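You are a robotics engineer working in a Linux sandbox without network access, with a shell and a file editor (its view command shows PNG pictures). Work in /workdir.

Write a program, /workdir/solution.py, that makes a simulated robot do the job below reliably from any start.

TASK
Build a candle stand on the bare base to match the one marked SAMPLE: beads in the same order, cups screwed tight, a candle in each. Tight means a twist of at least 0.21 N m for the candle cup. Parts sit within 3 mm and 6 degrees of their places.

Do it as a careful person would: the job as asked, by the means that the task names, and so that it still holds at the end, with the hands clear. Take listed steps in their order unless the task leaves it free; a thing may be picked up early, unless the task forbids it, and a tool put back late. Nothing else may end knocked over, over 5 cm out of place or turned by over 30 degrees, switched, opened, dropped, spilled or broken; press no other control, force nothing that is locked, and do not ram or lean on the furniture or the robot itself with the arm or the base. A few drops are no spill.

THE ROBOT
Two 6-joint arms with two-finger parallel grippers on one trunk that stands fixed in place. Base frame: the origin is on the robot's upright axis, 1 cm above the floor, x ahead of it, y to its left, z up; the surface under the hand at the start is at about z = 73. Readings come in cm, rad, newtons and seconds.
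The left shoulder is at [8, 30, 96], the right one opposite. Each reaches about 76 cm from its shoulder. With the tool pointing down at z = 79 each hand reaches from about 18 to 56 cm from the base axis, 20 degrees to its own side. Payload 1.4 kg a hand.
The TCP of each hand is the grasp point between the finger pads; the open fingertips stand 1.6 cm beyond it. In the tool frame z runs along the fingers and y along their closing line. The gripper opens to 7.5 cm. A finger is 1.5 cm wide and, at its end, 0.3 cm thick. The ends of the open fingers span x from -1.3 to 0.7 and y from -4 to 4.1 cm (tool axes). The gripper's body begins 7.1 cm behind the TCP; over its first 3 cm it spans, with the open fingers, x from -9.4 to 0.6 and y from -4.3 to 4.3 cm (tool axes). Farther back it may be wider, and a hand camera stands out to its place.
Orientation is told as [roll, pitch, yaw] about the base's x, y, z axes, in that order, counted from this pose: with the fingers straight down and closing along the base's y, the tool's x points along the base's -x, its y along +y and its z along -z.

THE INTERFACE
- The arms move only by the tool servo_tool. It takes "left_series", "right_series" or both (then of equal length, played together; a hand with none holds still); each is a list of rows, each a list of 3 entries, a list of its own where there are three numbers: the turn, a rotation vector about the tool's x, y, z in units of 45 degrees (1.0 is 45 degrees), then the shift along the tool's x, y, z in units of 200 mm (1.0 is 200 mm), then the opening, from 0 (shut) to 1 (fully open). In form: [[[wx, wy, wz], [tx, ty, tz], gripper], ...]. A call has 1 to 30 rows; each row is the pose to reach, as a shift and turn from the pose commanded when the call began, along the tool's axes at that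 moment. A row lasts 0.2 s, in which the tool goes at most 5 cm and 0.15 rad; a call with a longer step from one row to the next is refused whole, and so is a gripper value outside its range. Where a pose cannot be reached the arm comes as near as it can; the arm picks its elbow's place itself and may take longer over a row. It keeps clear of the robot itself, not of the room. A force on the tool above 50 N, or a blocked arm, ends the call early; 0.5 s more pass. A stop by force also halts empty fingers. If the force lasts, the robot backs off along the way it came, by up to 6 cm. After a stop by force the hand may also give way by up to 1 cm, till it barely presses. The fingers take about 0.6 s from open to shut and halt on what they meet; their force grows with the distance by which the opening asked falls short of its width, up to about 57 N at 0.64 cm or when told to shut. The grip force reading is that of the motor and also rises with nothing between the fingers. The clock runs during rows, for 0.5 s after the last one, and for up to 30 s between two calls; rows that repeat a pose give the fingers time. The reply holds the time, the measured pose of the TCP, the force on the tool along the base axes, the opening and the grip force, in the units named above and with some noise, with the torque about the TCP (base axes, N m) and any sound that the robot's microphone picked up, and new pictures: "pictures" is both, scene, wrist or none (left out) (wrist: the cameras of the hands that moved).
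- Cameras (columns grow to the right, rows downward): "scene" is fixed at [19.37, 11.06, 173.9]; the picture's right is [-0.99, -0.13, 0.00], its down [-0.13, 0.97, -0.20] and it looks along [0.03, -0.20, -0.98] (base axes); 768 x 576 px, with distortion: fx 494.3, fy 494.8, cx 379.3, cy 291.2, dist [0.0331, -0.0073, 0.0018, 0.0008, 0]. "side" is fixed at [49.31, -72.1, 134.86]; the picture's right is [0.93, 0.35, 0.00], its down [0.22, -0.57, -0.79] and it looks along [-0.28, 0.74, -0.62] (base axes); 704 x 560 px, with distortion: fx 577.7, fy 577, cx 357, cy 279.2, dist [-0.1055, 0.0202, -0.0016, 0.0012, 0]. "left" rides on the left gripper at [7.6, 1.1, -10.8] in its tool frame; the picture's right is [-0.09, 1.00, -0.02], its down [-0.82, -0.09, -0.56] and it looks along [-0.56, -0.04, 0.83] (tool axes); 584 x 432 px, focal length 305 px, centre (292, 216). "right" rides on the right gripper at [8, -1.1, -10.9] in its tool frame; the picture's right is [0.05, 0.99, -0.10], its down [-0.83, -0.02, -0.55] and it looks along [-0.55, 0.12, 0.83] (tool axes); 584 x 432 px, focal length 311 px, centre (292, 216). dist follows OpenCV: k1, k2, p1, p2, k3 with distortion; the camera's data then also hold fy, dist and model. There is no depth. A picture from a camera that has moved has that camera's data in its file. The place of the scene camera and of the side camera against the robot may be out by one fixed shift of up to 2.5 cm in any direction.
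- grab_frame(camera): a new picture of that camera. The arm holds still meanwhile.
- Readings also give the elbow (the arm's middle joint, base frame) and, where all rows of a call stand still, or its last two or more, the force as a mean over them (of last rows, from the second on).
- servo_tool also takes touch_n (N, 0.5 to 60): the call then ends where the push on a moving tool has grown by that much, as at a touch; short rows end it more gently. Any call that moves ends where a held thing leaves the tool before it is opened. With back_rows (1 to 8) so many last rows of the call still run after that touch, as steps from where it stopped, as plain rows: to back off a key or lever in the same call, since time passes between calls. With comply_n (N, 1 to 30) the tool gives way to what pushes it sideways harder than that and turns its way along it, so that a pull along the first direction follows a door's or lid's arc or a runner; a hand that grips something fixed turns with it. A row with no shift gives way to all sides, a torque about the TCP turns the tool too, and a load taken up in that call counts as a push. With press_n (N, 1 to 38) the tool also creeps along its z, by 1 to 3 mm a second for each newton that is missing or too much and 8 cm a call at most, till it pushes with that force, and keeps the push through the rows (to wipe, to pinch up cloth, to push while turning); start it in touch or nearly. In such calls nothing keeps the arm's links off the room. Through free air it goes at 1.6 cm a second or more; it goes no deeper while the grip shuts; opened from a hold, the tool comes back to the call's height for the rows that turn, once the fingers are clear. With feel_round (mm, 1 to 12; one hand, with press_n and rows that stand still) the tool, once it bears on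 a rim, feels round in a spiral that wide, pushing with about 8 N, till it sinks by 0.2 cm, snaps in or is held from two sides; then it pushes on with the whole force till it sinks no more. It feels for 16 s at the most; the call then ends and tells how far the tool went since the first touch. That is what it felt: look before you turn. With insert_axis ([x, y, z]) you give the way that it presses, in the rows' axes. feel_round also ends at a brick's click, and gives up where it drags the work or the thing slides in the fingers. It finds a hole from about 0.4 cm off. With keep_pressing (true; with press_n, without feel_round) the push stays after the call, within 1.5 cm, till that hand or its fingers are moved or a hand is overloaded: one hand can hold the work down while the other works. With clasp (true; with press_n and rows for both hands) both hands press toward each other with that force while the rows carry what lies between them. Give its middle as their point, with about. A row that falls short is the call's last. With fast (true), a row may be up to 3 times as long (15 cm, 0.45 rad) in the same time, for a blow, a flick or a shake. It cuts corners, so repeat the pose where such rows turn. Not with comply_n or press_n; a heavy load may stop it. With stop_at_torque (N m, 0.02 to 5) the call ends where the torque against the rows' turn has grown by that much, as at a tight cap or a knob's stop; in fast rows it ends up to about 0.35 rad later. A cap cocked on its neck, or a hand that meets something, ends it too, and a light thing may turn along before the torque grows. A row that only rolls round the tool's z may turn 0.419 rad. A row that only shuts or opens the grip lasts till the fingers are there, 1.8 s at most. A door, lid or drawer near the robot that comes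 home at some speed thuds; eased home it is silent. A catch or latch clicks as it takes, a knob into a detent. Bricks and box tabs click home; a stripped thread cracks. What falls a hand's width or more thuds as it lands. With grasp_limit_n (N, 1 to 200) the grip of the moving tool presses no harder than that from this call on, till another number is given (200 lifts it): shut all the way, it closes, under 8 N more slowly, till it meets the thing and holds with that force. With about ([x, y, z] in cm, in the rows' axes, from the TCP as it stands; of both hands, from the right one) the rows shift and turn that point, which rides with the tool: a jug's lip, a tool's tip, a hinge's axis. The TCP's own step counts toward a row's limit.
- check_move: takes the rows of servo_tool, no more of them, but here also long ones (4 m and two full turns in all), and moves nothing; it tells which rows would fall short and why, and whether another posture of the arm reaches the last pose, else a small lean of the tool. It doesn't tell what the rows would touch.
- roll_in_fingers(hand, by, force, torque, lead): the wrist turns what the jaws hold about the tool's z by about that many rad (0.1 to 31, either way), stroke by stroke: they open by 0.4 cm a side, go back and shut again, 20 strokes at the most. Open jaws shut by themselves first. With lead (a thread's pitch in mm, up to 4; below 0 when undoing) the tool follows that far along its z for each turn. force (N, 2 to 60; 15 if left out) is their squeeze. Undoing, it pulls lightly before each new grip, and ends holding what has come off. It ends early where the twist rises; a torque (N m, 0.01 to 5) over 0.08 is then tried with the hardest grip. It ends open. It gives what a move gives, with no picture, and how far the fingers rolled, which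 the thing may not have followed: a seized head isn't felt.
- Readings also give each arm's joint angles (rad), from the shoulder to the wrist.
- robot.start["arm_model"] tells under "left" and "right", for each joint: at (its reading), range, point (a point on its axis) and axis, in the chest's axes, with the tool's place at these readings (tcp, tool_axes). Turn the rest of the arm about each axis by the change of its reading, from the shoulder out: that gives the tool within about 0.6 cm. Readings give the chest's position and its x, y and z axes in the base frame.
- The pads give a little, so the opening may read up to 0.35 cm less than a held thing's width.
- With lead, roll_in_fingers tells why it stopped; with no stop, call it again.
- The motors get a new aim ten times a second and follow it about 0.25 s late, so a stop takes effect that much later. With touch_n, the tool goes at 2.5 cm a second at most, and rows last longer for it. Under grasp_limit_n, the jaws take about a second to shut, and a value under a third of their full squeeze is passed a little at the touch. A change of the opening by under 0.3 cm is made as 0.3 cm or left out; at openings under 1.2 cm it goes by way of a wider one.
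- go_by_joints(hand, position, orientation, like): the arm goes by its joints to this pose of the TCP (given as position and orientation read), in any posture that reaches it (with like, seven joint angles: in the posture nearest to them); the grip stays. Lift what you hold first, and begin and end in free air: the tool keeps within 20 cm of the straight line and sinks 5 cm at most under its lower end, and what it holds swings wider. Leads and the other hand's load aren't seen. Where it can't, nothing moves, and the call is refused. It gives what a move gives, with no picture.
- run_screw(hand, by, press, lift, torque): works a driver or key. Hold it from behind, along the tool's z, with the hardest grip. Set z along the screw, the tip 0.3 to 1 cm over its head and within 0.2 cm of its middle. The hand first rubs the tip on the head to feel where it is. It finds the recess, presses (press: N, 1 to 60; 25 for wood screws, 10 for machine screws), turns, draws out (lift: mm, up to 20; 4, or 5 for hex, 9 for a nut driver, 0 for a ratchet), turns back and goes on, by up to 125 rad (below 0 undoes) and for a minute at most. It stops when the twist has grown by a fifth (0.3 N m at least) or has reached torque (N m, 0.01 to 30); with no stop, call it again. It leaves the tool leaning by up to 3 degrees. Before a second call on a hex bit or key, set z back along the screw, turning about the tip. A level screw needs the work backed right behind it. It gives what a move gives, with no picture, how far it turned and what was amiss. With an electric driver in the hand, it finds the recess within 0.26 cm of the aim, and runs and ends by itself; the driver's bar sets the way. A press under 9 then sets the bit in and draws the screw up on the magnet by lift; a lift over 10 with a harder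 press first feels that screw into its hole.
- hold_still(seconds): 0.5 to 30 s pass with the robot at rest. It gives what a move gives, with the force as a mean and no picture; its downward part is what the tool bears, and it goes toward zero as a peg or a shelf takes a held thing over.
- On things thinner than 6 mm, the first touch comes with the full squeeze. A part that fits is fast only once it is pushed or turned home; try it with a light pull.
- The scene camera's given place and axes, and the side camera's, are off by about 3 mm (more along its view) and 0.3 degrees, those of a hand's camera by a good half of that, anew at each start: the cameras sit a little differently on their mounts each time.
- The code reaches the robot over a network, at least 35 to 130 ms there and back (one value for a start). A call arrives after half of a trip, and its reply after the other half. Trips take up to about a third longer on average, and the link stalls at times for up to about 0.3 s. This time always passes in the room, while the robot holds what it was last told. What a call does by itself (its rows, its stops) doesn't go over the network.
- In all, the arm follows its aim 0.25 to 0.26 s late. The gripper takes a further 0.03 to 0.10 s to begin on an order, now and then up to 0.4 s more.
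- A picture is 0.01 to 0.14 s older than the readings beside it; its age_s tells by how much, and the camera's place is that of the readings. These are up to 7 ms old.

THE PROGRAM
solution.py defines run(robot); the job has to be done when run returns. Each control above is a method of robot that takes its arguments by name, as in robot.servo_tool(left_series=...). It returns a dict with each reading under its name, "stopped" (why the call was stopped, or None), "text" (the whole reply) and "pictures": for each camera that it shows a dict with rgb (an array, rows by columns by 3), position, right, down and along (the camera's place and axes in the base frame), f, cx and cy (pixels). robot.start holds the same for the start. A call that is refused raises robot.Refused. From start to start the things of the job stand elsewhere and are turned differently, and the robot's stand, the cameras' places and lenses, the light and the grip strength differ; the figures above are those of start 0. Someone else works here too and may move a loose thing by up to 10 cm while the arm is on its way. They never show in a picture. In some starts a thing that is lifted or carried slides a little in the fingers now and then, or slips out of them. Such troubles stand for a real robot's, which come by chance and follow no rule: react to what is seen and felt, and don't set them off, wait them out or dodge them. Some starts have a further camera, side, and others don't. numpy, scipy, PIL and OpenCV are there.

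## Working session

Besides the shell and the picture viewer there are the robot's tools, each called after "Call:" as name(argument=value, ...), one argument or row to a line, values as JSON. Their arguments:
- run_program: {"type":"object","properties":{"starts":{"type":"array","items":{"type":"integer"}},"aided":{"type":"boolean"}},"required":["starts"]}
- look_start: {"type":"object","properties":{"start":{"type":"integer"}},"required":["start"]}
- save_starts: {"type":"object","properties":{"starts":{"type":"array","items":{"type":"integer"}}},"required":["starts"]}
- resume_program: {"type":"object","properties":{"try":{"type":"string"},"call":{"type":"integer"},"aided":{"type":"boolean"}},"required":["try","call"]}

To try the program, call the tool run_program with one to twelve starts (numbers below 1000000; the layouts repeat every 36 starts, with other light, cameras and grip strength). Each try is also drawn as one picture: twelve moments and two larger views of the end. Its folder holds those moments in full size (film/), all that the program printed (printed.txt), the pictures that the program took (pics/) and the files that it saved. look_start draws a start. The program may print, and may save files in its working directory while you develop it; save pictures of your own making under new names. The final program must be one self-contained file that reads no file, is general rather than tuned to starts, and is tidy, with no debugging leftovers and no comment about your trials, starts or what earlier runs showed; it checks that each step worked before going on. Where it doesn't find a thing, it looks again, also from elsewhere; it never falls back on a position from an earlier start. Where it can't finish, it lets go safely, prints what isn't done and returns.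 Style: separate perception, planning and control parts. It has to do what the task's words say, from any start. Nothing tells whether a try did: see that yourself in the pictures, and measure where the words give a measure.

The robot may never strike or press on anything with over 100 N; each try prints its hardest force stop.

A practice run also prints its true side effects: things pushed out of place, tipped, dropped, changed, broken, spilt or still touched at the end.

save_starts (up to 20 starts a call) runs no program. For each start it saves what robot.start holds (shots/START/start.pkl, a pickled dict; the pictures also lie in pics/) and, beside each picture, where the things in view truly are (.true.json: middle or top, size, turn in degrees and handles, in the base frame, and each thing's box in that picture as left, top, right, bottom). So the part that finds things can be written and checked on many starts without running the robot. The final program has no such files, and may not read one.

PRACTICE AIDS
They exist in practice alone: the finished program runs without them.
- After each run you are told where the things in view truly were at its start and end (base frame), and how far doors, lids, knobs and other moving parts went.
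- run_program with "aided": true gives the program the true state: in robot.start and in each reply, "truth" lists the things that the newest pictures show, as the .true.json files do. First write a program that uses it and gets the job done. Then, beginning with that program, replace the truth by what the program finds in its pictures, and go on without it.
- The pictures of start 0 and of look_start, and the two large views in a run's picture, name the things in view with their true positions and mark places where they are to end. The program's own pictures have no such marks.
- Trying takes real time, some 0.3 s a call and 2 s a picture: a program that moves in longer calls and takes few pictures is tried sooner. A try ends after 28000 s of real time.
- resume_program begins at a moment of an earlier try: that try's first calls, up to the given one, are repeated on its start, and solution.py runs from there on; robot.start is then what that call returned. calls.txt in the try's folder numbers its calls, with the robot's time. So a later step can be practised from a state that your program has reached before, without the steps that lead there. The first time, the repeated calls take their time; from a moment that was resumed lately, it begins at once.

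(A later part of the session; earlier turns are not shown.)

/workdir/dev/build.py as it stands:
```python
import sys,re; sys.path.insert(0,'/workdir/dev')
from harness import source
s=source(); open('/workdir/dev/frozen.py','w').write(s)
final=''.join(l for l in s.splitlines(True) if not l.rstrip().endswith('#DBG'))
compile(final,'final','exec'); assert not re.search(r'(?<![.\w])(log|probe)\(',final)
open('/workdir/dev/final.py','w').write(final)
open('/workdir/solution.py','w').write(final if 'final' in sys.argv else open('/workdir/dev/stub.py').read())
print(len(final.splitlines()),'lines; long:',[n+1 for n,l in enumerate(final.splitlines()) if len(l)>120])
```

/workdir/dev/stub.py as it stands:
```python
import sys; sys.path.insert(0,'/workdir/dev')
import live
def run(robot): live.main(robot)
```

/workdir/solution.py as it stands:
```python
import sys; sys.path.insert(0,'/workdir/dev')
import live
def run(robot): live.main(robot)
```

Call:
run_program(
  starts=[30,31,32,33,34,35,4,23,16,56,29,21],
  aided=true,
)

```text
start 30: the program ran to its end; ended at 97 s after 66 calls; force stops 0; side effects: none; picture: runs/027_start30/film.png
truly, at the start (base frame, cm): bare stand base middle [42.0, -13.6, 79.7], turned -172.0 degrees; crystal bead middle [43.6, 12.5, 75.4], turned -66.0 degrees; pearl bead middle [61.9, 2.3, 75.4], turned 74.0 degrees; wax candle middle [32.7, -27.8, 77.5], turned -111.0 degrees; metal bead middle [25.6, -23.5, 75.4], turned 86.0 degrees; pearl bead middle [41.2, -30.2, 75.4], turned 143.0 degrees; crystal bead middle [59.8, 13.9, 75.4], turned 106.0 degrees; metal bead middle [48.5, 6.2, 75.4], turned -22.0 degrees; wax candle middle [47.4, -41.9, 77.5], turned -16.0 degrees; crystal bead middle [44.3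, -4.9, 75.4], turned 50.0 degrees; pearl bead middle [42.5, 6.4, 75.4], turned 75.0 degrees; wax candle middle [26.9, -35.3, 77.5], turned 140.0 degrees; candle cup middle [47.7, -25.6, 75.6], turned 175.0 degrees; candle cup middle [23.3, -41.9, 75.6], turned -71.0 degrees; candle cup middle [34.6, 1.6, 75.6], turned -68.0 degrees; earring box middle [45.7, 36.2, 77.2], turned 72.0 degrees
truly, at the end (base frame, cm): bare stand base middle [42.0, -13.6, 79.7], turned -172.0 degrees; crystal bead middle [43.6, 12.5, 75.4], turned -66.0 degrees; pearl bead middle [61.9, 2.3, 75.4], turned 74.0 degrees; wax candle middle [32.7, -27.8, 77.5], turned -111.0 degrees; metal bead middle [25.6, -23.5, 75.4], turned 86.0 degrees; pearl bead middle [41.2, -30.2, 75.4], turned 143.0 degrees; crystal bead middle [59.8, 13.9, 75.4], turned 106.0 degrees; metal bead middle [48.5, 6.2, 75.4], turned -22.0 degrees; wax candle middle [47.4, -41.9, 77.5], turned -16.0 degrees; crystal bead middle [44.3, -4.9, 75.4], turned 50.0 degrees; pearl bead middle [42.5, 6.4, 75.4], turned 75.0 degrees; wax candle middle [26.9, -35.3, 77.5], turned 140.0 degrees; candle cup middle [47.7, -25.6, 75.6], turned 175.0 degrees; candle cup middle [23.3, -41.9, 75.6], turned -71.0 degrees; candle cup middle [34.6, 1.6, 75.6], turned -68.0 degrees; earring box middle [45.7, 36.2, 77.2], turned 72.0 degrees
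truly, parts that move: pink mailer right front ear turns from 90 (shut) to 0 (open) degrees: -0 at the start, -0 to -0 on the way, -0 at the end

start 31: the program ran to its end; ended at 95 s after 66 calls; force stops 0; side effects: none; picture: runs/027_start31/film.png
truly, at the start (base frame, cm): bare stand base middle [39.8, 0.9, 79.9], turned 97.0 degrees; crystal bead middle [31.0, 42.5, 75.5], turned -64.0 degrees; pearl bead middle [30.3, -5.8, 75.5], turned 64.0 degrees; wax candle middle [25.9, -13.7, 77.7], turned 37.0 degrees; metal bead middle [20.9, 32.5, 75.5], turned -73.0 degrees; pearl bead middle [24.1, 13.0, 75.5], turned 120.0 degrees; crystal bead middle [30.5, 21.6, 75.5], turned 9.0 degrees; metal bead middle [46.1, 31.1, 75.5], turned 45.0 degrees; wax candle middle [24.0, 1.0, 77.7], turned 41.0 degrees; crystal bead middle [52.2, 11.9, 75.5], turned -11.0 degrees; pearl bead middle [24.1, 38.9, 75.5], turned -19.0 degrees; wax candle middle [56.2, -19.7, 77.7], turned -176.0 degrees; candle cup middle [38.3, 23.4, 75.7], turned 174.0 degrees; candle cup middle [44.0, 26.8, 75.7], turned 108.0 degrees; candle cup middle [54.3, -2.6, 75.7], turned 91.0 degrees; sample candle stand middle [66.5, 21.8, 83.5], turned -56.0 degrees
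truly, at the end (base frame, cm): bare stand base middle [39.8, 0.9, 79.9], turned 97.0 degrees; crystal bead middle [31.0, 42.5, 75.5], turned -64.0 degrees; pearl bead middle [30.3, -5.8, 75.5], turned 64.0 degrees; wax candle middle [25.9, -13.7, 77.7], turned 37.0 degrees; metal bead middle [20.9, 32.5, 75.5], turned -73.0 degrees; pearl bead middle [24.1, 13.0, 75.5], turned 120.0 degrees; crystal bead middle [30.5, 21.6, 75.5], turned 9.0 degrees; metal bead middle [46.1, 31.1, 75.5], turned 45.0 degrees; wax candle middle [24.0, 1.0, 77.7], turned 41.0 degrees; crystal bead middle [52.2, 11.9, 75.5], turned -11.0 degrees; pearl bead middle [24.1, 38.9, 75.5], turned -19.0 degrees; wax candle middle [56.2, -19.7, 77.7], turned -176.0 degrees; candle cup middle [38.3, 23.4, 75.7], turned 174.0 degrees; candle cup middle [44.0, 26.8, 75.7], turned 108.0 degrees; candle cup middle [54.3, -2.6, 75.7], turned 91.0 degrees; earring box middle [28.5, 60.0, 76.7], turned -122.0 degrees

start 32: the program ran to its end; ended at 97 s after 66 calls; force stops 0; side effects: none; picture: runs/027_start32/film.png
truly, at the start (base frame, cm): bare stand base middle [34.3, 3.9, 79.1], turned -158.0 degrees; crystal bead middle [35.8, 18.8, 74.9], turned 7.0 degrees; pearl bead middle [42.3, 22.4, 74.9], turned 43.0 degrees; wax candle middle [33.5, -7.0, 77.0], turned -56.0 degrees; metal bead middle [51.6, -4.5, 74.9], turned 148.0 degrees; pearl bead middle [47.5, 10.8, 74.9], turned 93.0 degrees; crystal bead middle [51.7, 28.4, 74.9], turned 90.0 degrees; metal bead middle [55.9, -1.5, 74.9], turned 113.0 degrees; wax candle middle [49.4, -16.2, 77.0], turned -141.0 degrees; crystal bead middle [50.6, 22.4, 74.9], turned -48.0 degrees; pearl bead middle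 [25.5, 33.3, 74.9], turned 158.0 degrees; wax candle middle [40.4, -16.0, 77.0], turned -85.0 degrees; candle cup middle [27.3, -16.7, 75.1], turned -40.0 degrees; candle cup middle [29.0, 18.3, 75.1], turned 177.0 degrees; candle cup middle [26.4, 11.4, 75.1], turned 17.0 degrees
truly, at the end (base frame, cm): bare stand base middle [34.3, 3.9, 79.1], turned -158.0 degrees; crystal bead middle [35.8, 18.8, 74.9], turned 7.0 degrees; pearl bead middle [42.3, 22.4, 74.9], turned 43.0 degrees; wax candle middle [33.5, -7.0, 77.0], turned -56.0 degrees; metal bead middle [51.6, -4.5, 74.9], turned 148.0 degrees; pearl bead middle [47.5, 10.8, 74.9], turned 93.0 degrees; crystal bead middle [51.7, 28.4, 74.9], turned 90.0 degrees; metal bead middle [55.9, -1.5, 74.9], turned 113.0 degrees; wax candle middle [49.4, -16.2, 77.0], turned -141.0 degrees; crystal bead middle [50.6, 22.4, 74.9], turned -48.0 degrees; pearl bead middle [25.5, 33.3, 74.9], turned 158.0 degrees; wax candle middle [40.4, -16.0, 77.0], turned -85.0 degrees; candle cup middle [27.3, -16.7, 75.1], turned -40.0 degrees; candle cup middle [29.0, 18.3, 75.1], turned 177.0 degrees; candle cup middle [26.4, 11.4, 75.1], turned 17.0 degrees; earring box middle [27.4, 54.8, 74.7], turned -63.0 degrees

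start 33: the program ran to its end; ended at 95 s after 66 calls; force stops 0; side effects: none; picture: runs/027_start33/film.png
truly, at the start (base frame, cm): bare stand base middle [48.5, 7.8, 78.8], turned -81.0 degrees; crystal bead middle [29.7, 27.3, 74.4], turned 52.0 degrees; pearl bead middle [35.2, 27.4, 74.4], turned 75.0 degrees; wax candle middle [57.1, -11.4, 76.6], turned -179.0 degrees; metal bead middle [41.4, 29.0, 74.4], turned 127.0 degrees; pearl bead middle [48.2, 24.2, 74.4], turned 102.0 degrees; crystal bead middle [34.6, 7.6, 74.4], turned 118.0 degrees; metal bead middle [55.4, 26.6, 74.4], turned -159.0 degrees; wax candle middle [40.9, -10.6, 76.6], turned 57.0 degrees; crystal bead middle [50.3, -22.2, 74.4], turned -52.0 degrees; pearl bead middle [20.2, 30.0, 74.4], turned -10.0 degrees; wax candle middle [65.5, -5.5, 76.6], turned -69.0 degrees; candle cup middle [32.1, 21.7, 74.6], turned 89.0 degrees; candle cup middle [51.4, -14.1, 74.6], turned -98.0 degrees; candle cup middle [39.7, 21.0, 74.6], turned 167.0 degrees
truly, at the end (base frame, cm): bare stand base middle [48.5, 7.8, 78.8], turned -81.0 degrees; crystal bead middle [29.7, 27.3, 74.4], turned 52.0 degrees; pearl bead middle [35.2, 27.4, 74.4], turned 75.0 degrees; wax candle middle [57.1, -11.4, 76.6], turned -179.0 degrees; metal bead middle [41.4, 29.0, 74.4], turned 127.0 degrees; pearl bead middle [48.2, 24.2, 74.4], turned 102.0 degrees; crystal bead middle [34.6, 7.6, 74.4], turned 118.0 degrees; metal bead middle [55.4, 26.6, 74.4], turned -159.0 degrees; wax candle middle [40.9, -10.6, 76.6], turned 57.0 degrees; crystal bead middle [50.3, -22.2, 74.4], turned -52.0 degrees; pearl bead middle [20.2, 30.0, 74.4], turned -10.0 degrees; wax candle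 middle [65.5, -5.5, 76.6], turned -69.0 degrees; candle cup middle [32.1, 21.7, 74.6], turned 89.0 degrees; candle cup middle [51.4, -14.1, 74.6], turned -98.0 degrees; candle cup middle [39.7, 21.0, 74.6], turned 167.0 degrees; earring box middle [13.2, 48.1, 74.1], turned -105.0 degrees

start 34: the program ran to its end; ended at 95 s after 66 calls; force stops 0; side effects: none; picture: runs/027_start34/film.png
truly, at the start (base frame, cm): bare stand base middle [40.8, 4.8, 79.9], turned 64.0 degrees; crystal bead middle [32.7, -11.7, 75.6], turned 133.0 degrees; pearl bead middle [23.6, -24.9, 75.6], turned -22.0 degrees; wax candle middle [40.6, -21.2, 77.8], turned 13.0 degrees; metal bead middle [38.6, 35.2, 75.6], turned 111.0 degrees; pearl bead middle [62.1, 23.1, 75.6], turned 108.0 degrees; crystal bead middle [27.9, 6.7, 75.6], turned 74.0 degrees; metal bead middle [43.9, 27.6, 75.6], turned 174.0 degrees; wax candle middle [27.4, -16.6, 77.8], turned -108.0 degrees; crystal bead middle [29.0, 25.5, 75.6], turned 163.0 degrees; pearl bead middle [53.2, 7.5, 75.6], turned -41.0 degrees; wax candle middle [31.6, -26.1, 77.8], turned 171.0 degrees; candle cup middle [22.0, -8.0, 75.9], turned -31.0 degrees; candle cup middle [29.5, 17.7, 75.9], turned -73.0 degrees; candle cup middle [25.9, 40.3, 75.9], turned 77.0 degrees; sample candle stand middle [66.7, 3.4, 83.4], turned -112.0 degrees
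truly, at the end (base frame, cm): bare stand base middle [40.8, 4.8, 79.9], turned 64.0 degrees; crystal bead middle [32.7, -11.7, 75.6], turned 133.0 degrees; pearl bead middle [23.6, -24.9, 75.6], turned -22.0 degrees; wax candle middle [40.6, -21.2, 77.8], turned 13.0 degrees; metal bead middle [38.6, 35.2, 75.6], turned 111.0 degrees; pearl bead middle [62.1, 23.1, 75.6], turned 108.0 degrees; crystal bead middle [27.9, 6.7, 75.6], turned 74.0 degrees; metal bead middle [43.9, 27.6, 75.6], turned 174.0 degrees; wax candle middle [27.4, -16.6, 77.8], turned -108.0 degrees; crystal bead middle [29.0, 25.5, 75.6], turned 163.0 degrees; pearl bead middle [53.2, 7.5, 75.6], turned -41.0 degrees; wax candle middle [31.6, -26.1, 77.8], turned 171.0 degrees; candle cup middle [22.0, -8.0, 75.9], turned -31.0 degrees; candle cup middle [29.5, 17.7, 75.9], turned -73.0 degrees; candle cup middle [25.9, 40.3, 75.9], turned 77.0 degrees; earring box middle [36.8, 56.2, 75.4], turned -115.0 degrees

start 35: the program ran to its end; ended at 93 s after 66 calls; force stops 0; side effects: none; picture: runs/027_start35/film.png
truly, at the start (base frame, cm): bare stand base middle [52.5, 10.0, 80.6], turned -93.0 degrees; crystal bead middle [62.0, 6.1, 76.1], turned 63.0 degrees; pearl bead middle [41.2, -15.4, 76.1], turned -2.0 degrees; wax candle middle [59.7, -6.5, 78.3], turned -14.0 degrees; metal bead middle [49.7, -6.9, 76.1], turned 128.0 degrees; pearl bead middle [37.8, -0.8, 76.1], turned -129.0 degrees; crystal bead middle [54.2, 38.0, 76.1], turned -139.0 degrees; metal bead middle [33.9, -13.1, 76.1], turned -128.0 degrees; wax candle middle [65.3, -3.6, 78.3], turned 174.0 degrees; crystal bead middle [45.1, 8.9, 76.1], turned 33.0 degrees; pearl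 bead middle [43.1, 37.4, 76.1], turned 107.0 degrees; wax candle middle [63.7, -18.0, 78.3], turned 138.0 degrees; candle cup middle [33.4, -23.4, 76.3], turned 22.0 degrees; candle cup middle [64.9, 27.6, 76.3], turned 68.0 degrees; candle cup middle [45.2, 21.4, 76.3], turned 122.0 degrees
truly, at the end (base frame, cm): bare stand base middle [52.5, 10.0, 80.6], turned -93.0 degrees; crystal bead middle [62.0, 6.1, 76.1], turned 63.0 degrees; pearl bead middle [41.2, -15.4, 76.1], turned -2.0 degrees; wax candle middle [59.7, -6.5, 78.3], turned -14.0 degrees; metal bead middle [49.7, -6.9, 76.1], turned 128.0 degrees; pearl bead middle [37.8, -0.8, 76.1], turned -129.0 degrees; crystal bead middle [54.2, 38.0, 76.1], turned -139.0 degrees; metal bead middle [33.9, -13.1, 76.1], turned -128.0 degrees; wax candle middle [65.3, -3.6, 78.3], turned 174.0 degrees; crystal bead middle [45.1, 8.9, 76.1], turned 33.0 degrees; pearl bead middle [43.1, 37.4, 76.1], turned 107.0 degrees; wax candle middle [63.7, -18.0, 78.3], turned 138.0 degrees; candle cup middle [33.4, -23.4, 76.3], turned 22.0 degrees; candle cup middle [64.9, 27.6, 76.3], turned 68.0 degrees; candle cup middle [45.2, 21.4, 76.3], turned 122.0 degrees; earring box middle [50.1, 55.8, 75.9], turned -69.0 degrees

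start 4: the program ran to its end; ended at 98 s after 66 calls; force stops 0; side effects: none; picture: runs/027_start4/film.png
truly, at the start (base frame, cm): bare stand base middle [46.1, -3.5, 80.2], turned 70.0 degrees; crystal bead middle [28.4, 29.6, 75.8], turned 33.0 degrees; pearl bead middle [41.0, 12.4, 75.8], turned -151.0 degrees; wax candle middle [24.4, -17.8, 78.0], turned -159.0 degrees; metal bead middle [44.8, 30.8, 75.8], turned -42.0 degrees; pearl bead middle [32.5, -8.5, 75.8], turned 135.0 degrees; crystal bead middle [34.1, 14.5, 75.8], turned -165.0 degrees; metal bead middle [46.9, 13.2, 75.8], turned 26.0 degrees; wax candle middle [27.0, 9.3, 78.0], turned 56.0 degrees; crystal bead middle [45.5, 44.9, 75.8], turned -16.0 degrees; pearl bead middle [33.2, 5.2, 75.8], turned -153.0 degrees; wax candle middle [58.1, -20.7, 78.0], turned 138.0 degrees; candle cup middle [25.9, 2.1, 76.0], turned 12.0 degrees; candle cup middle [57.7, 8.9, 76.0], turned -69.0 degrees; candle cup middle [40.3, 33.5, 76.0], turned -161.0 degrees
truly, at the end (base frame, cm): bare stand base middle [46.1, -3.5, 80.2], turned 70.0 degrees; crystal bead middle [28.4, 29.6, 75.8], turned 33.0 degrees; pearl bead middle [41.0, 12.4, 75.8], turned -151.0 degrees; wax candle middle [24.4, -17.8, 78.0], turned -159.0 degrees; metal bead middle [44.8, 30.8, 75.8], turned -42.0 degrees; pearl bead middle [32.5, -8.5, 75.8], turned 135.0 degrees; crystal bead middle [34.1, 14.5, 75.8], turned -165.0 degrees; metal bead middle [46.9, 13.2, 75.8], turned 26.0 degrees; wax candle middle [27.0, 9.3, 78.0], turned 56.0 degrees; crystal bead middle [45.5, 44.9, 75.8], turned -16.0 degrees; pearl bead middle [33.2, 5.2, 75.8], turned -153.0 degrees; wax candle middle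 [58.1, -20.7, 78.0], turned 138.0 degrees; candle cup middle [25.9, 2.1, 76.0], turned 12.0 degrees; candle cup middle [57.7, 8.9, 76.0], turned -69.0 degrees; candle cup middle [40.3, 33.5, 76.0], turned -161.0 degrees; earring box middle [37.9, 59.6, 75.6], turned -69.0 degrees

start 23: the program ran to its end; ended at 93 s after 66 calls; force stops 0; side effects: none; picture: runs/027_start23/film.png
truly, at the start (base frame, cm): bare stand base middle [52.5, 1.1, 79.4], turned -88.0 degrees; crystal bead middle [39.8, 21.2, 75.2], turned -2.0 degrees; pearl bead middle [35.2, 37.6, 75.2], turned 120.0 degrees; wax candle middle [36.3, -6.8, 77.3], turned -107.0 degrees; metal bead middle [42.5, 30.1, 75.2], turned 61.0 degrees; pearl bead middle [33.8, 42.7, 75.2], turned 147.0 degrees; crystal bead middle [58.8, 26.5, 75.2], turned -44.0 degrees; metal bead middle [65.9, -9.2, 75.2], turned -18.0 degrees; wax candle middle [38.9, -23.4, 77.3], turned -152.0 degrees; crystal bead middle [35.0, 26.2, 75.2], turned 9.0 degrees; pearl bead middle [49.9, -14.1, 75.2], turned -105.0 degrees; wax candle middle [62.4, -19.7, 77.3], turned 140.0 degrees; candle cup middle [66.2, 2.8, 75.4], turned 176.0 degrees; candle cup middle [31.5, 10.6, 75.4], turned 46.0 degrees; candle cup middle [44.0, 17.1, 75.4], turned -28.0 degrees
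truly, at the end (base frame, cm): bare stand base middle [52.5, 1.1, 79.4], turned -88.0 degrees; crystal bead middle [39.8, 21.2, 75.2], turned -2.0 degrees; pearl bead middle [35.2, 37.6, 75.2], turned 120.0 degrees; wax candle middle [36.3, -6.8, 77.3], turned -107.0 degrees; metal bead middle [42.5, 30.1, 75.2], turned 61.0 degrees; pearl bead middle [33.8, 42.7, 75.2], turned 147.0 degrees; crystal bead middle [58.8, 26.5, 75.2], turned -44.0 degrees; metal bead middle [65.9, -9.2, 75.2], turned -18.0 degrees; wax candle middle [38.9, -23.4, 77.3], turned -152.0 degrees; crystal bead middle [35.0, 26.2, 75.2], turned 9.0 degrees; pearl bead middle [49.9, -14.1, 75.2], turned -105.0 degrees; wax candle middle [62.4, -19.7, 77.3], turned 140.0 degrees; candle cup middle [66.2, 2.8, 75.4], turned 176.0 degrees; candle cup middle [31.5, 10.6, 75.4], turned 46.0 degrees; candle cup middle [44.0, 17.1, 75.4], turned -28.0 degrees; earring box middle [32.4, 56.3, 75.0], turned -47.0 degrees

start 16: the program ran to its end; ended at 94 s after 66 calls; force stops 0; side effects: none; picture: runs/027_start16/film.png
truly, at the start (base frame, cm): bare stand base middle [45.0, -10.4, 78.9], turned -38.0 degrees; crystal bead middle [40.4, -37.0, 74.7], turned 9.0 degrees; pearl bead middle [41.6, 5.1, 74.7], turned 155.0 degrees; wax candle middle [58.5, -34.2, 76.8], turned -175.0 degrees; metal bead middle [57.4, -5.6, 74.7], turned -3.0 degrees; pearl bead middle [57.5, -25.5, 74.7], turned -96.0 degrees; crystal bead middle [49.6, 23.0, 74.7], turned -1.0 degrees; metal bead middle [69.0, -3.7, 74.7], turned 16.0 degrees; wax candle middle [53.8, -39.8, 76.8], turned 6.0 degrees; crystal bead middle [30.3, 18.7, 74.7], turned -171.0 degrees; pearl bead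 middle [53.9, 13.0, 74.7], turned 171.0 degrees; wax candle middle [46.7, -28.0, 76.8], turned -29.0 degrees; candle cup middle [64.0, -13.1, 74.9], turned 159.0 degrees; candle cup middle [67.9, -25.7, 74.9], turned -173.0 degrees; candle cup middle [38.4, 13.1, 74.9], turned -160.0 degrees; earring box middle [39.8, 38.1, 76.7], turned -113.0 degrees
truly, at the end (base frame, cm): bare stand base middle [45.0, -10.4, 78.9], turned -38.0 degrees; crystal bead middle [40.4, -37.0, 74.7], turned 9.0 degrees; pearl bead middle [41.6, 5.1, 74.7], turned 155.0 degrees; wax candle middle [58.5, -34.2, 76.8], turned -175.0 degrees; metal bead middle [57.4, -5.6, 74.7], turned -3.0 degrees; pearl bead middle [57.5, -25.5, 74.7], turned -96.0 degrees; crystal bead middle [49.6, 23.0, 74.7], turned -1.0 degrees; metal bead middle [69.0, -3.7, 74.7], turned 16.0 degrees; wax candle middle [53.8, -39.8, 76.8], turned 6.0 degrees; crystal bead middle [30.3, 18.7, 74.7], turned -171.0 degrees; pearl bead middle [53.9, 13.0, 74.7], turned 171.0 degrees; wax candle middle [46.7, -28.0, 76.8], turned -29.0 degrees; candle cup middle [64.0, -13.1, 74.9], turned 159.0 degrees; candle cup middle [67.9, -25.7, 74.9], turned -173.0 degrees; candle cup middle [38.4, 13.1, 74.9], turned -160.0 degrees; earring box middle [39.8, 38.1, 76.7], turned -113.0 degrees
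truly, parts that move: pink mailer right wall top turns from 90 (shut) to 0 (open) degrees: 0 at the start, 0 to 0 on the way, 0 at the end; pink mailer right front ear turns from 90 (shut) to 0 (open) degrees: -0 at the start, -0 to -0 on the way, -0 at the end; pink mailer right inner wall turns from 90 (shut) to 0 (open) degrees: 0 at the start, 0 to 0 on the way, 0 at the end

start 56: the program ran to its end; ended at 94 s after 66 calls; force stops 0; side effects: none; picture: runs/027_start56/film.png
truly, at the start (base frame, cm): bare stand base middle [54.7, -10.0, 79.3], turned -113.0 degrees; crystal bead middle [62.1, -24.6, 74.9], turned 131.0 degrees; pearl bead middle [47.1, 8.3, 74.9], turned 61.0 degrees; wax candle middle [50.7, -29.9, 77.2], turned -23.0 degrees; metal bead middle [57.0, 11.6, 74.9], turned 172.0 degrees; pearl bead middle [59.9, -34.8, 74.9], turned -54.0 degrees; crystal bead middle [34.3, 3.7, 74.9], turned -132.0 degrees; metal bead middle [51.9, 22.8, 74.9], turned -76.0 degrees; wax candle middle [41.4, -18.8, 77.2], turned 40.0 degrees; crystal bead middle [40.8, 18.9, 74.9], turned -177.0 degrees; pearl bead middle [41.0, 1.5, 74.9], turned -33.0 degrees; wax candle middle [41.7, -6.2, 77.2], turned -79.0 degrees; candle cup middle [32.5, 19.2, 75.2], turned -23.0 degrees; candle cup middle [50.8, 2.3, 75.2], turned 15.0 degrees; candle cup middle [44.4, -26.2, 75.2], turned -78.0 degrees; earring box middle [39.6, 43.8, 74.7], turned -19.0 degrees
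truly, at the end (base frame, cm): bare stand base middle [54.7, -10.0, 79.3], turned -113.0 degrees; crystal bead middle [62.1, -24.6, 74.9], turned 131.0 degrees; pearl bead middle [47.1, 8.3, 74.9], turned 61.0 degrees; wax candle middle [50.7, -29.9, 77.2], turned -23.0 degrees; metal bead middle [57.0, 11.6, 74.9], turned 172.0 degrees; pearl bead middle [59.9, -34.8, 74.9], turned -54.0 degrees; crystal bead middle [34.3, 3.7, 74.9], turned -132.0 degrees; metal bead middle [51.9, 22.8, 74.9], turned -76.0 degrees; wax candle middle [41.4, -18.8, 77.2], turned 40.0 degrees; crystal bead middle [40.8, 18.9, 74.9], turned -177.0 degrees; pearl bead middle [41.0, 1.5, 74.9], turned -33.0 degrees; wax candle middle [41.7, -6.2, 77.2], turned -79.0 degrees; candle cup middle [32.5, 19.2, 75.2], turned -23.0 degrees; candle cup middle [50.8, 2.3, 75.2], turned 15.0 degrees; candle cup middle [44.4, -26.2, 75.2], turned -78.0 degrees; earring box middle [39.6, 43.8, 74.7], turned -19.0 degrees
truly, parts that move: pink mailer right front ear turns from 90 (shut) to 0 (open) degrees: -0 at the start, -0 to -0 on the way, -0 at the end

start 29: the program ran to its end; ended at 90 s after 66 calls; force stops 0; side effects: none; picture: runs/027_start29/film.png
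truly, at the start (base frame, cm): bare stand base middle [39.1, 6.4, 78.9], turned 10.0 degrees; crystal bead middle [71.6, -0.8, 74.4], turned -36.0 degrees; pearl bead middle [41.3, 17.0, 74.4], turned -87.0 degrees; wax candle middle [50.4, -11.9, 76.7], turned -161.0 degrees; metal bead middle [45.5, -11.0, 74.4], turned -113.0 degrees; pearl bead middle [49.3, 18.5, 74.4], turned -58.0 degrees; crystal bead middle [29.0, 18.9, 74.4], turned -54.0 degrees; metal bead middle [51.7, 42.3, 74.4], turned -68.0 degrees; wax candle middle [62.9, 5.2, 76.7], turned -69.0 degrees; crystal bead middle [43.3, 32.8, 74.4], turned 13.0 degrees; pearl bead middle [39.2, 39.8, 74.4], turned -3.0 degrees; wax candle middle [34.3, -13.2, 76.7], turned -136.0 degrees; candle cup middle [57.4, 22.1, 74.6], turned 169.0 degrees; candle cup middle [32.3, 25.6, 74.6], turned 65.0 degrees; candle cup middle [53.4, 36.7, 74.6], turned 126.0 degrees; earring box middle [32.9, 67.3, 74.1], turned -102.0 degrees
truly, at the end (base frame, cm): bare stand base middle [39.1, 6.4, 78.9], turned 10.0 degrees; crystal bead middle [71.6, -0.8, 74.4], turned -36.0 degrees; pearl bead middle [41.3, 17.0, 74.4], turned -87.0 degrees; wax candle middle [50.4, -11.9, 76.7], turned -161.0 degrees; metal bead middle [45.5, -11.0, 74.4], turned -113.0 degrees; pearl bead middle [49.3, 18.5, 74.4], turned -58.0 degrees; crystal bead middle [29.0, 18.9, 74.4], turned -54.0 degrees; metal bead middle [51.7, 42.3, 74.4], turned -68.0 degrees; wax candle middle [62.9, 5.2, 76.7], turned -69.0 degrees; crystal bead middle [43.3, 32.8, 74.4], turned 13.0 degrees; pearl bead middle [39.2, 39.8, 74.4], turned -3.0 degrees; wax candle middle [34.3, -13.2, 76.7], turned -136.0 degrees; candle cup middle [57.4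, 22.1, 74.6], turned 169.0 degrees; candle cup middle [32.3, 25.6, 74.6], turned 65.0 degrees; candle cup middle [53.4, 36.7, 74.6], turned 126.0 degrees; earring box middle [32.9, 67.3, 74.1], turned -102.0 degrees

start 21: the program ran to its end; ended at 92 s after 66 calls; force stops 0; side effects: none; picture: runs/027_start21/film.png
truly, at the start (base frame, cm): bare stand base middle [61.0, -8.0, 79.1], turned -174.0 degrees; crystal bead middle [35.6, -8.1, 74.7], turned 102.0 degrees; pearl bead middle [52.2, -26.7, 74.7], turned -97.0 degrees; wax candle middle [72.6, -33.5, 76.9], turned 83.0 degrees; metal bead middle [43.0, 0.1, 74.7], turned -57.0 degrees; pearl bead middle [41.2, -15.3, 74.7], turned 59.0 degrees; crystal bead middle [45.8, 24.7, 74.7], turned 1.0 degrees; metal bead middle [35.5, -26.7, 74.7], turned -43.0 degrees; wax candle middle [44.1, -23.2, 76.9], turned 64.0 degrees; crystal bead middle [60.0, 8.9, 74.7], turned 66.0 degrees; pearl bead middle [43.4, 15.9, 74.7], turned 112.0 degrees; wax candle middle [50.7, -19.5, 76.9], turned 2.0 degrees; candle cup middle [31.5, 21.5, 74.9], turned -93.0 degrees; candle cup middle [65.1, 11.2, 74.9], turned 101.0 degrees; candle cup middle [50.2, 15.3, 74.9], turned 133.0 degrees; earring box middle [42.3, 42.7, 74.5], turned -87.0 degrees
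truly, at the end (base frame, cm): bare stand base middle [61.0, -8.0, 79.1], turned -174.0 degrees; crystal bead middle [35.6, -8.1, 74.7], turned 102.0 degrees; pearl bead middle [52.2, -26.7, 74.7], turned -97.0 degrees; wax candle middle [72.6, -33.5, 76.9], turned 83.0 degrees; metal bead middle [43.0, 0.1, 74.7], turned -57.0 degrees; pearl bead middle [41.2, -15.3, 74.7], turned 59.0 degrees; crystal bead middle [45.8, 24.7, 74.7], turned 1.0 degrees; metal bead middle [35.5, -26.7, 74.7], turned -43.0 degrees; wax candle middle [44.1, -23.2, 76.9], turned 64.0 degrees; crystal bead middle [60.0, 8.9, 74.7], turned 66.0 degrees; pearl bead middle [43.4, 15.9, 74.7], turned 112.0 degrees; wax candle middle [50.7, -19.5, 76.9], turned 2.0 degrees; candle cup middle [31.5, 21.5, 74.9], turned -93.0 degrees; candle cup middle [65.1, 11.2, 74.9], turned 101.0 degrees; candle cup middle [50.2, 15.3, 74.9], turned 133.0 degrees; earring box middle [42.3, 42.7, 74.5], turned -87.0 degrees
truly, parts that move: pink mailer right front ear turns from 90 (shut) to 0 (open) degrees: -0 at the start, -0 to -0 on the way, -0 at the end
```

```bash
cd /workdir && tail -25 runs/027_start30/out.txt
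```

```text
Traceback (most recent call last):
  File "/workdir/dev/live.py", line 34, in main
    try: (body or (lambda r:job_for(r).run()))(r)
         ~~~~~~~~~~~~~~~~~~~~~~~~~~~~~~~~~~~~~^^^
  File "/workdir/dev/live.py", line 34, in <lambda>
    try: (body or (lambda r:job_for(r).run()))(r)
                            ~~~~~~~~~~~~~~^^
  File "built.py", line 2346, in run
    self.survey()
    ~~~~~~~~~~~^^
  File "built.py", line 2228, in survey
    scene.calibrate(views)
    ~~~~~~~~~~~~~~~^^^^^^^
  File "built.py", line 985, in calibrate
    self.calibration.camera_shifts[hand] = match_fingers([view for view in views if view.hand == hand])
                                           ~~~~~~~~~~~~~^^^^^^^^^^^^^^^^^^^^^^^^^^^^^^^^^^^^^^^^^^^^^^^
  File "built.py", line 600, in match_fingers
    blend.pose, blend.clear = blend.mount, np.ones_like(blend.clear)
                                                        ^^^^^^^^^^^
AttributeError: 'View' object has no attribute 'clear'

END calls 66 t 97 real 58
```

```bash
cd /workdir && cat src/c_pictures.py
```

```text
# ======================================================================================
# Perception
# ======================================================================================


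def finger_hulls(opening):
    """Corners, in the tool frame, of convex pieces that cover the fingers and their rail."""
    finger = [(0.7, 0.4, 1.75), (-0.8, 0.4, 1.75), (0.1, 3.4, -5.4), (-7.0, 3.4, -4.6), (0.7, 2.4, -8.0)]
    hulls = [np.array([(x, side * (opening / 2 + y), z) for x, thick, z in finger for y in (-0.12, thick)])
             for side in (-1, 1)]
    return hulls + [np.array(list(itertools.product((0.0, -10.0), (-6.0, 6.0), (-5.7, -9.5))))]


def camera_pose(picture):
    axes = np.array([picture["right"], picture["down"], picture["along"]]).T
    return Pose(Rotation.from_matrix(axes).as_matrix(), np.array(picture["position"], float))


class View:
    """A hand camera's picture. Its pose starts as the told one and is then calibrated."""

    CHANNELS = np.array([[0.35, 0.45, 0.2], [0.9, -0.9, 0.0], [0.4, 0.4, -0.8]], np.float32)

    def __init__(self, picture, hand, mount, joints):
        self.rgb, self.hand, self.mount, self.joints = picture["rgb"], hand, mount, joints
        self.focal, self.middle = picture["f"], np.array([picture["cx"], picture["cy"]]) - 0.5
        self.pose = camera_pose(picture)
        self.tool = self.true_tool = self.pose @ mount.inverse()
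        self.clear = np.zeros(self.rgb.shape[:2], np.uint8)
        self.clear[3:-3, 3:-3] = 1

    def cover_fingers(self, opening):
        for hull in finger_hulls(opening):
            self.cover((self.pose @ self.mount.inverse()).to_world(hull))

    def cover_shelf(self, edge):
        """Marks as hidden what lies under a level plate that reaches from behind the robot to this edge."""
        if self.pose.p[2] > edge[2]:
            pixels = np.moveaxis(np.indices(self.clear.shape)[::-1], 0, -1)
            self.clear[self.on_level(pixels, edge[2])[..., 0] < edge[0] + 0.3] = 0

    def cover(self, points):
        """Marks what lies behind the hull of these points as hidden."""
        cv2.fillConvexPoly(self.clear, cv2.convexHull(np.round(self.project(points)).astype(np.int32)), 0)
        View.edge_field.cache_clear()

    def project(self, points):
        local = self.pose.to_local(points)
        return local[..., :2] / np.maximum(local[..., 2:], 1e-3) * self.focal + self.middle

    def on_level(self, pixels, height):
        """Where the rays of these pixels meet a level plane."""
        flat = (np.asarray(pixels) - self.middle) / self.focal
        rays = np.concatenate([flat, np.ones_like(flat[..., :1])], axis=-1) @ self.pose.R.T
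        return self.pose.p + rays * (height - self.pose.p[2]) / np.minimum(rays[..., 2:], -0.05)

    @staticmethod
    def sample(image, pixels):
        flat = np.clip(np.reshape(pixels, (-1, 2)), -9, 9999).astype(np.float32)
        rows = np.resize(flat, (len(flat) // 512 + 1, 512, 2))
        values = cv2.remap(image, rows, None, cv2.INTER_LINEAR).reshape(-1, *image.shape[2:])
        return values[:len(flat)].reshape(np.shape(pixels)[:-1] + image.shape[2:])

    def sees(self, points):
        return self.sample(self.clear, self.project(points)) > 0

    def colours(self, points):
        return self.sample(self.rgb, self.project(points)).astype(float)

    @functools.lru_cache(maxsize=1)
    def gradients(self):
        """Colour gradients (rows, columns, channel) along x and y, in units of a faint edge."""
        image = cv2.GaussianBlur(self.rgb.astype(np.float32) @ self.CHANNELS.T, (0, 0), 0.6)
        light = np.sqrt(cv2.GaussianBlur(image[..., 0], (0, 0), 12) + 15)[..., None]
        gx, gy = (cv2.Scharr(image, -1, *order) / light for order in ((1, 0), (0, 1)))
        faint = 2.2 * np.median(np.hypot(norm(gx), norm(gy))[self.clear > 0])
        return gx / faint, gy / faint

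    @functools.lru_cache(maxsize=1)
    def edge_field(self):
        """Each pixel's edge direction as a doubled angle, of length 0 (flat) to 1 (clear)."""
        gx, gy = self.gradients()
        xx, yy, xy = (gx * gx).sum(2), (gy * gy).sum(2), (gx * gy).sum(2)
        return np.dstack([xx - yy, 2 * xy]) * (self.clear / (xx + yy + 1))[..., None]

    def trace(self, outline):
        """An outline's pixels, their normals in the picture and the weights of those in view."""
        pixels = self.project(outline.points)
        along = unit(self.project(outline.points + 0.01 * outline.tangents) - pixels)
        return pixels, along[..., ::-1] * [1, -1], outline.weights * self.sample(self.clear, pixels)

    def rate_shifts(self, outline, shifts):
        """The weight of the outline that lies on edges, for each of these shifts in space."""
        _, normals, weights = self.trace(outline)
        used = weights > 0
        met = self.sample(self.edge_field(), self.project(outline.points[used] + shifts[:, None]))
        return np.einsum("spk,pk->s", met, heading(2 * bearing(normals[used]))[:, :2] * weights[used, None])

    def edge_quality(self, pixels, normals):
        """Strength of the edges across these normals, and how clear they are (-1 to 1)."""
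        gx, gy = (self.sample(g, pixels) for g in self.gradients())
        across = np.sum((gx * normals[..., :1] + gy * normals[..., 1:]) ** 2, axis=-1)
        total = np.sum(gx ** 2 + gy ** 2, axis=-1)
        return np.sqrt(across), (2 * across - total) / (total + 1)

    def best_shift(self, outline, reach):
        """The shift in pixels, within reach, at which the outline lies best on edges."""
        pixels, normals, weights = self.trace(outline)
        steps = np.linspace(-reach, reach, 2 * int(reach / 1.2) + 3)
        shifts = np.stack(np.meshgrid(steps, steps), axis=-1).reshape(-1, 2)
        shifts = shifts[norm(shifts) <= reach]
        used = weights > 0
        quality = self.edge_quality(pixels[used] + shifts[:, None], normals[used])[1]
        fit = quality @ weights[used] * (1 - 0.1 * (norm(shifts) / reach) ** 2)
        return shifts[np.argmax(fit)]

    def edges_near(self, pixels, normals):
        """Offsets along the normals of the edges close by, with weights (0 where there is none)."""
        offsets = np.arange(-5.0, 5.5)
        strength, quality = self.edge_quality(pixels[:, None] + offsets[:, None] * normals[:, None],
                                              normals[:, None])
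        before, here, after = strength[:, :-2], strength[:, 1:-1], strength[:, 2:]
        peak = (here > before) & (here >= after)
        fine = 0.5 * (after - before) / np.maximum(2 * here - before - after, 1e-6)
        share = here / (strength.max(axis=1, keepdims=True) + 1e-6)
        return offsets[1:-1] + peak * fine, peak * np.maximum(quality[:, 1:-1], 0) * np.sqrt(share)


@dataclass
class Match:
    """How an outline came to lie on a picture's edges."""
    change: np.ndarray  # the fitted parameters
    score: float  # 0 to 1, over what is in view
    seen: float  # share of the outline that is in view
    pixels: np.ndarray  # the edge found for each outline point
    normals: np.ndarray
    weights: np.ndarray


def match_outline(view, outline_at, spreads, reach=0.0):
    """Fits the parameters of outline_at, each expected within its spread, to the picture."""
    spreads = np.asarray(spreads, float)
    change = np.zeros(len(spreads))
    shift = view.best_shift(outline_at(change), reach) if reach else np.zeros(2)
    for width in (1.6, 1.1, 0.8):
        outline = outline_at(change)
        pixels, normals, weights = view.trace(outline)
        slopes = np.stack([np.sum((view.project(outline_at(change + nudge).points) - pixels) * normals, 1)
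                           for nudge in np.diag(0.01 * spreads)], axis=1) / 0.01
        offsets, quality = view.edges_near(pixels + shift, normals)
        expected = normals @ shift
        offsets, shift = offsets + expected[:, None], np.zeros(2)
        for _ in range(4):
            votes = quality * np.exp(-0.5 * ((offsets - expected[:, None]) / width) ** 2)
            support = votes.sum(axis=1)
            found = (votes * offsets).sum(axis=1) / (support + 1e-9)
            trust = 20 * weights * support / (support + 0.15) / width ** 2
            step = np.linalg.solve(slopes.T @ (trust[:, None] * slopes) + np.eye(len(spreads)),
                                   slopes.T @ (trust * found) - change / spreads)
            expected = slopes @ step
        change = change + step * spreads
    support = weights * np.minimum(support, 1)
    return Match(change, support.sum() / (weights.sum() + 1e-9), weights.sum() / (outline.weights.sum() + 1e-9),
                 pixels + found[:, None] * normals, normals, support)


def outline_of(shape, pose, scale, view, count=24):
    return shape.outline(pose.to_local(view.pose.p) / scale, count).placed(pose, scale)


def match_standing(view, shape, foot, scale, reach=0.3):
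    """Fits an upright shape whose foot is within reach (cm) of that point. Returns foot and match.

    The foot keeps its height, or, where the view is too flat for that, its distance.
    """
    sight = unit(view.pose.p - foot)
    aside = heading(bearing(sight) + np.pi / 2)
    plane = np.array([aside, np.cross(aside, UP if sight[2] > 0.55 else sight)])

    def outline_at(change):
        return outline_of(shape, Pose(np.eye(3), foot + change @ plane), scale, view)

    match = match_outline(view, outline_at, [reach + 0.3] * 2, reach * view.focal / norm(foot - view.pose.p))
    return foot + match.change @ plane, match


def match_held(view, shape, pose, scale, freely):
    """Fits a shape that had this pose in the tool frame. Returns its pose there now, and the match.

    It may have slid downward; freely, also across the pads and round their closing line.
    """
    down = view.true_tool.R.T @ -UP
    axes = np.array([unit(down * [1, 0, 1]), unit(np.cross([0, 1, 0], down)), [0, 1, 0]])
    pivot = pose.to_world(pose.to_local([0, 0, 0.7]) * UP)

    def pose_at(change):
        tilt = turn([0, change[3], 0])
        return Pose(tilt, pivot - tilt @ pivot + change[:3] @ axes) @ pose

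    def outline_at(change, count=64):
        return outline_of(shape, view.true_tool @ pose_at(change), scale, view, count)

    wide = (np.linspace(-0.6, 0.6, 21), np.linspace(-0.12, 0.12, 5), np.linspace(-0.7, 0.7, 15))
    across, between, tilts = wide if freely else ([0.0], [0.0], [0.0])
    shifts = np.array(list(itertools.product(np.arange(-0.8, 1.3, 0.08), across, between)))
    rates = [view.rate_shifts(outline_at(np.r_[0, 0, 0, tilt], 32), shifts @ axes @ view.true_tool.R.T)
             * (1 - 0.08 * norm(shifts) - 0.1 * abs(tilt)) for tilt in tilts]
    k, n = np.unravel_index(np.argmax(rates), np.shape(rates))
    rough = np.r_[shifts[n], tilts[k]]
    match = match_outline(view, lambda change: outline_at(rough + change),
                          [0.3, 0.3, 0.1, 0.08] if freely else [0.3, 0.002, 0.002, 0.001])
    return pose_at(rough + match.change), match


def match_fingers(views):
    """How far a hand's camera sits off its told place, in the tool frame, by the open fingers in its views."""
    blend = copy.copy(views[0])
    blend.rgb = np.mean([view.rgb for view in views], axis=0)
    blend.pose, blend.clear = blend.mount, np.ones_like(blend.clear)
    outline = finger_outline(FULL_OPENING)

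    def fit(rough):
        match = match_outline(blend, lambda shift: outline.placed(Pose(np.eye(3), -rough - shift)), [0.3] * 3, 14)
        return match.score, rough + match.change

    score, shift = max((fit(depth * blend.mount.R[:, 2]) for depth in (-0.35, 0.0, 0.35)), key=lambda pair: pair[0])
    return shift * (score > 0.6)


def spot_standing(view, shape, level, scale, least=0.33):
    """Feet of everything in the picture that looks like this shape standing on that level."""
    rows, columns = view.clear.shape
    coarse, fine = (columns // 24, rows // 24), (columns * 2 // 3, rows * 2 // 3)

    def grid(size):
        axes = [(np.arange(n) + 0.5) * full / n - 0.5 for n, full in zip(size, (columns, rows))]
        return np.stack(np.meshgrid(*axes), axis=-1).astype(np.float32)

    top = scale * shape.height
    feet = view.on_level(grid(coarse), level + top) - top * UP
    outline = shape.outline((view.pose.p - feet) / scale, 16)
    pixels, normals, _ = view.trace(Outline(feet[:, :, None] + scale * outline.points,
                                            outline.tangents, outline.weights))
    doubled = 2 * bearing(normals)
    share = outline.weights / outline.weights.sum(axis=-1, keepdims=True)
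    template = np.concatenate([pixels - grid(coarse)[:, :, None],
                               heading(doubled)[..., :2] * share[..., None]], axis=-1).astype(np.float32)
    edges, anchors, score = cv2.GaussianBlur(view.edge_field(), (0, 0), 0.7), grid(fine), 0
    for k in range(template.shape[2]):
        layer = cv2.resize(template[:, :, k], fine)
        met = cv2.remap(edges, anchors + layer[..., :2], None, cv2.INTER_LINEAR)
        score = score + met[..., 0] * layer[..., 2] + met[..., 1] * layer[..., 3]
    peaks = (score > least) & (score == ndimage.maximum_filter(score, 11))
    feet = view.on_level(anchors[peaks][np.argsort(-score[peaks])], level + top) - top * UP
    return feet[unit(view.pose.p - feet)[:, 2] > 0.45][:16]
```

```bash
cd /workdir && sed -i 's/np.ones_like(blend.clear)/np.ones_like(views[0].clear)/' src/c_pictures.py && grep -n "copy\.\(deep\)\?copy" src/* ; python3 dev/build.py; rm -rf runs/027_*; df -h . | tail -1
```

```text
src/c_pictures.py:217:    blend = copy.copy(views[0])
2344 lines; long: [978, 1070, 1179, 1226, 1425, 1449, 1485, 1882, 2084, 2102]
/dev/vda        252G   11G   71G  13% /
```

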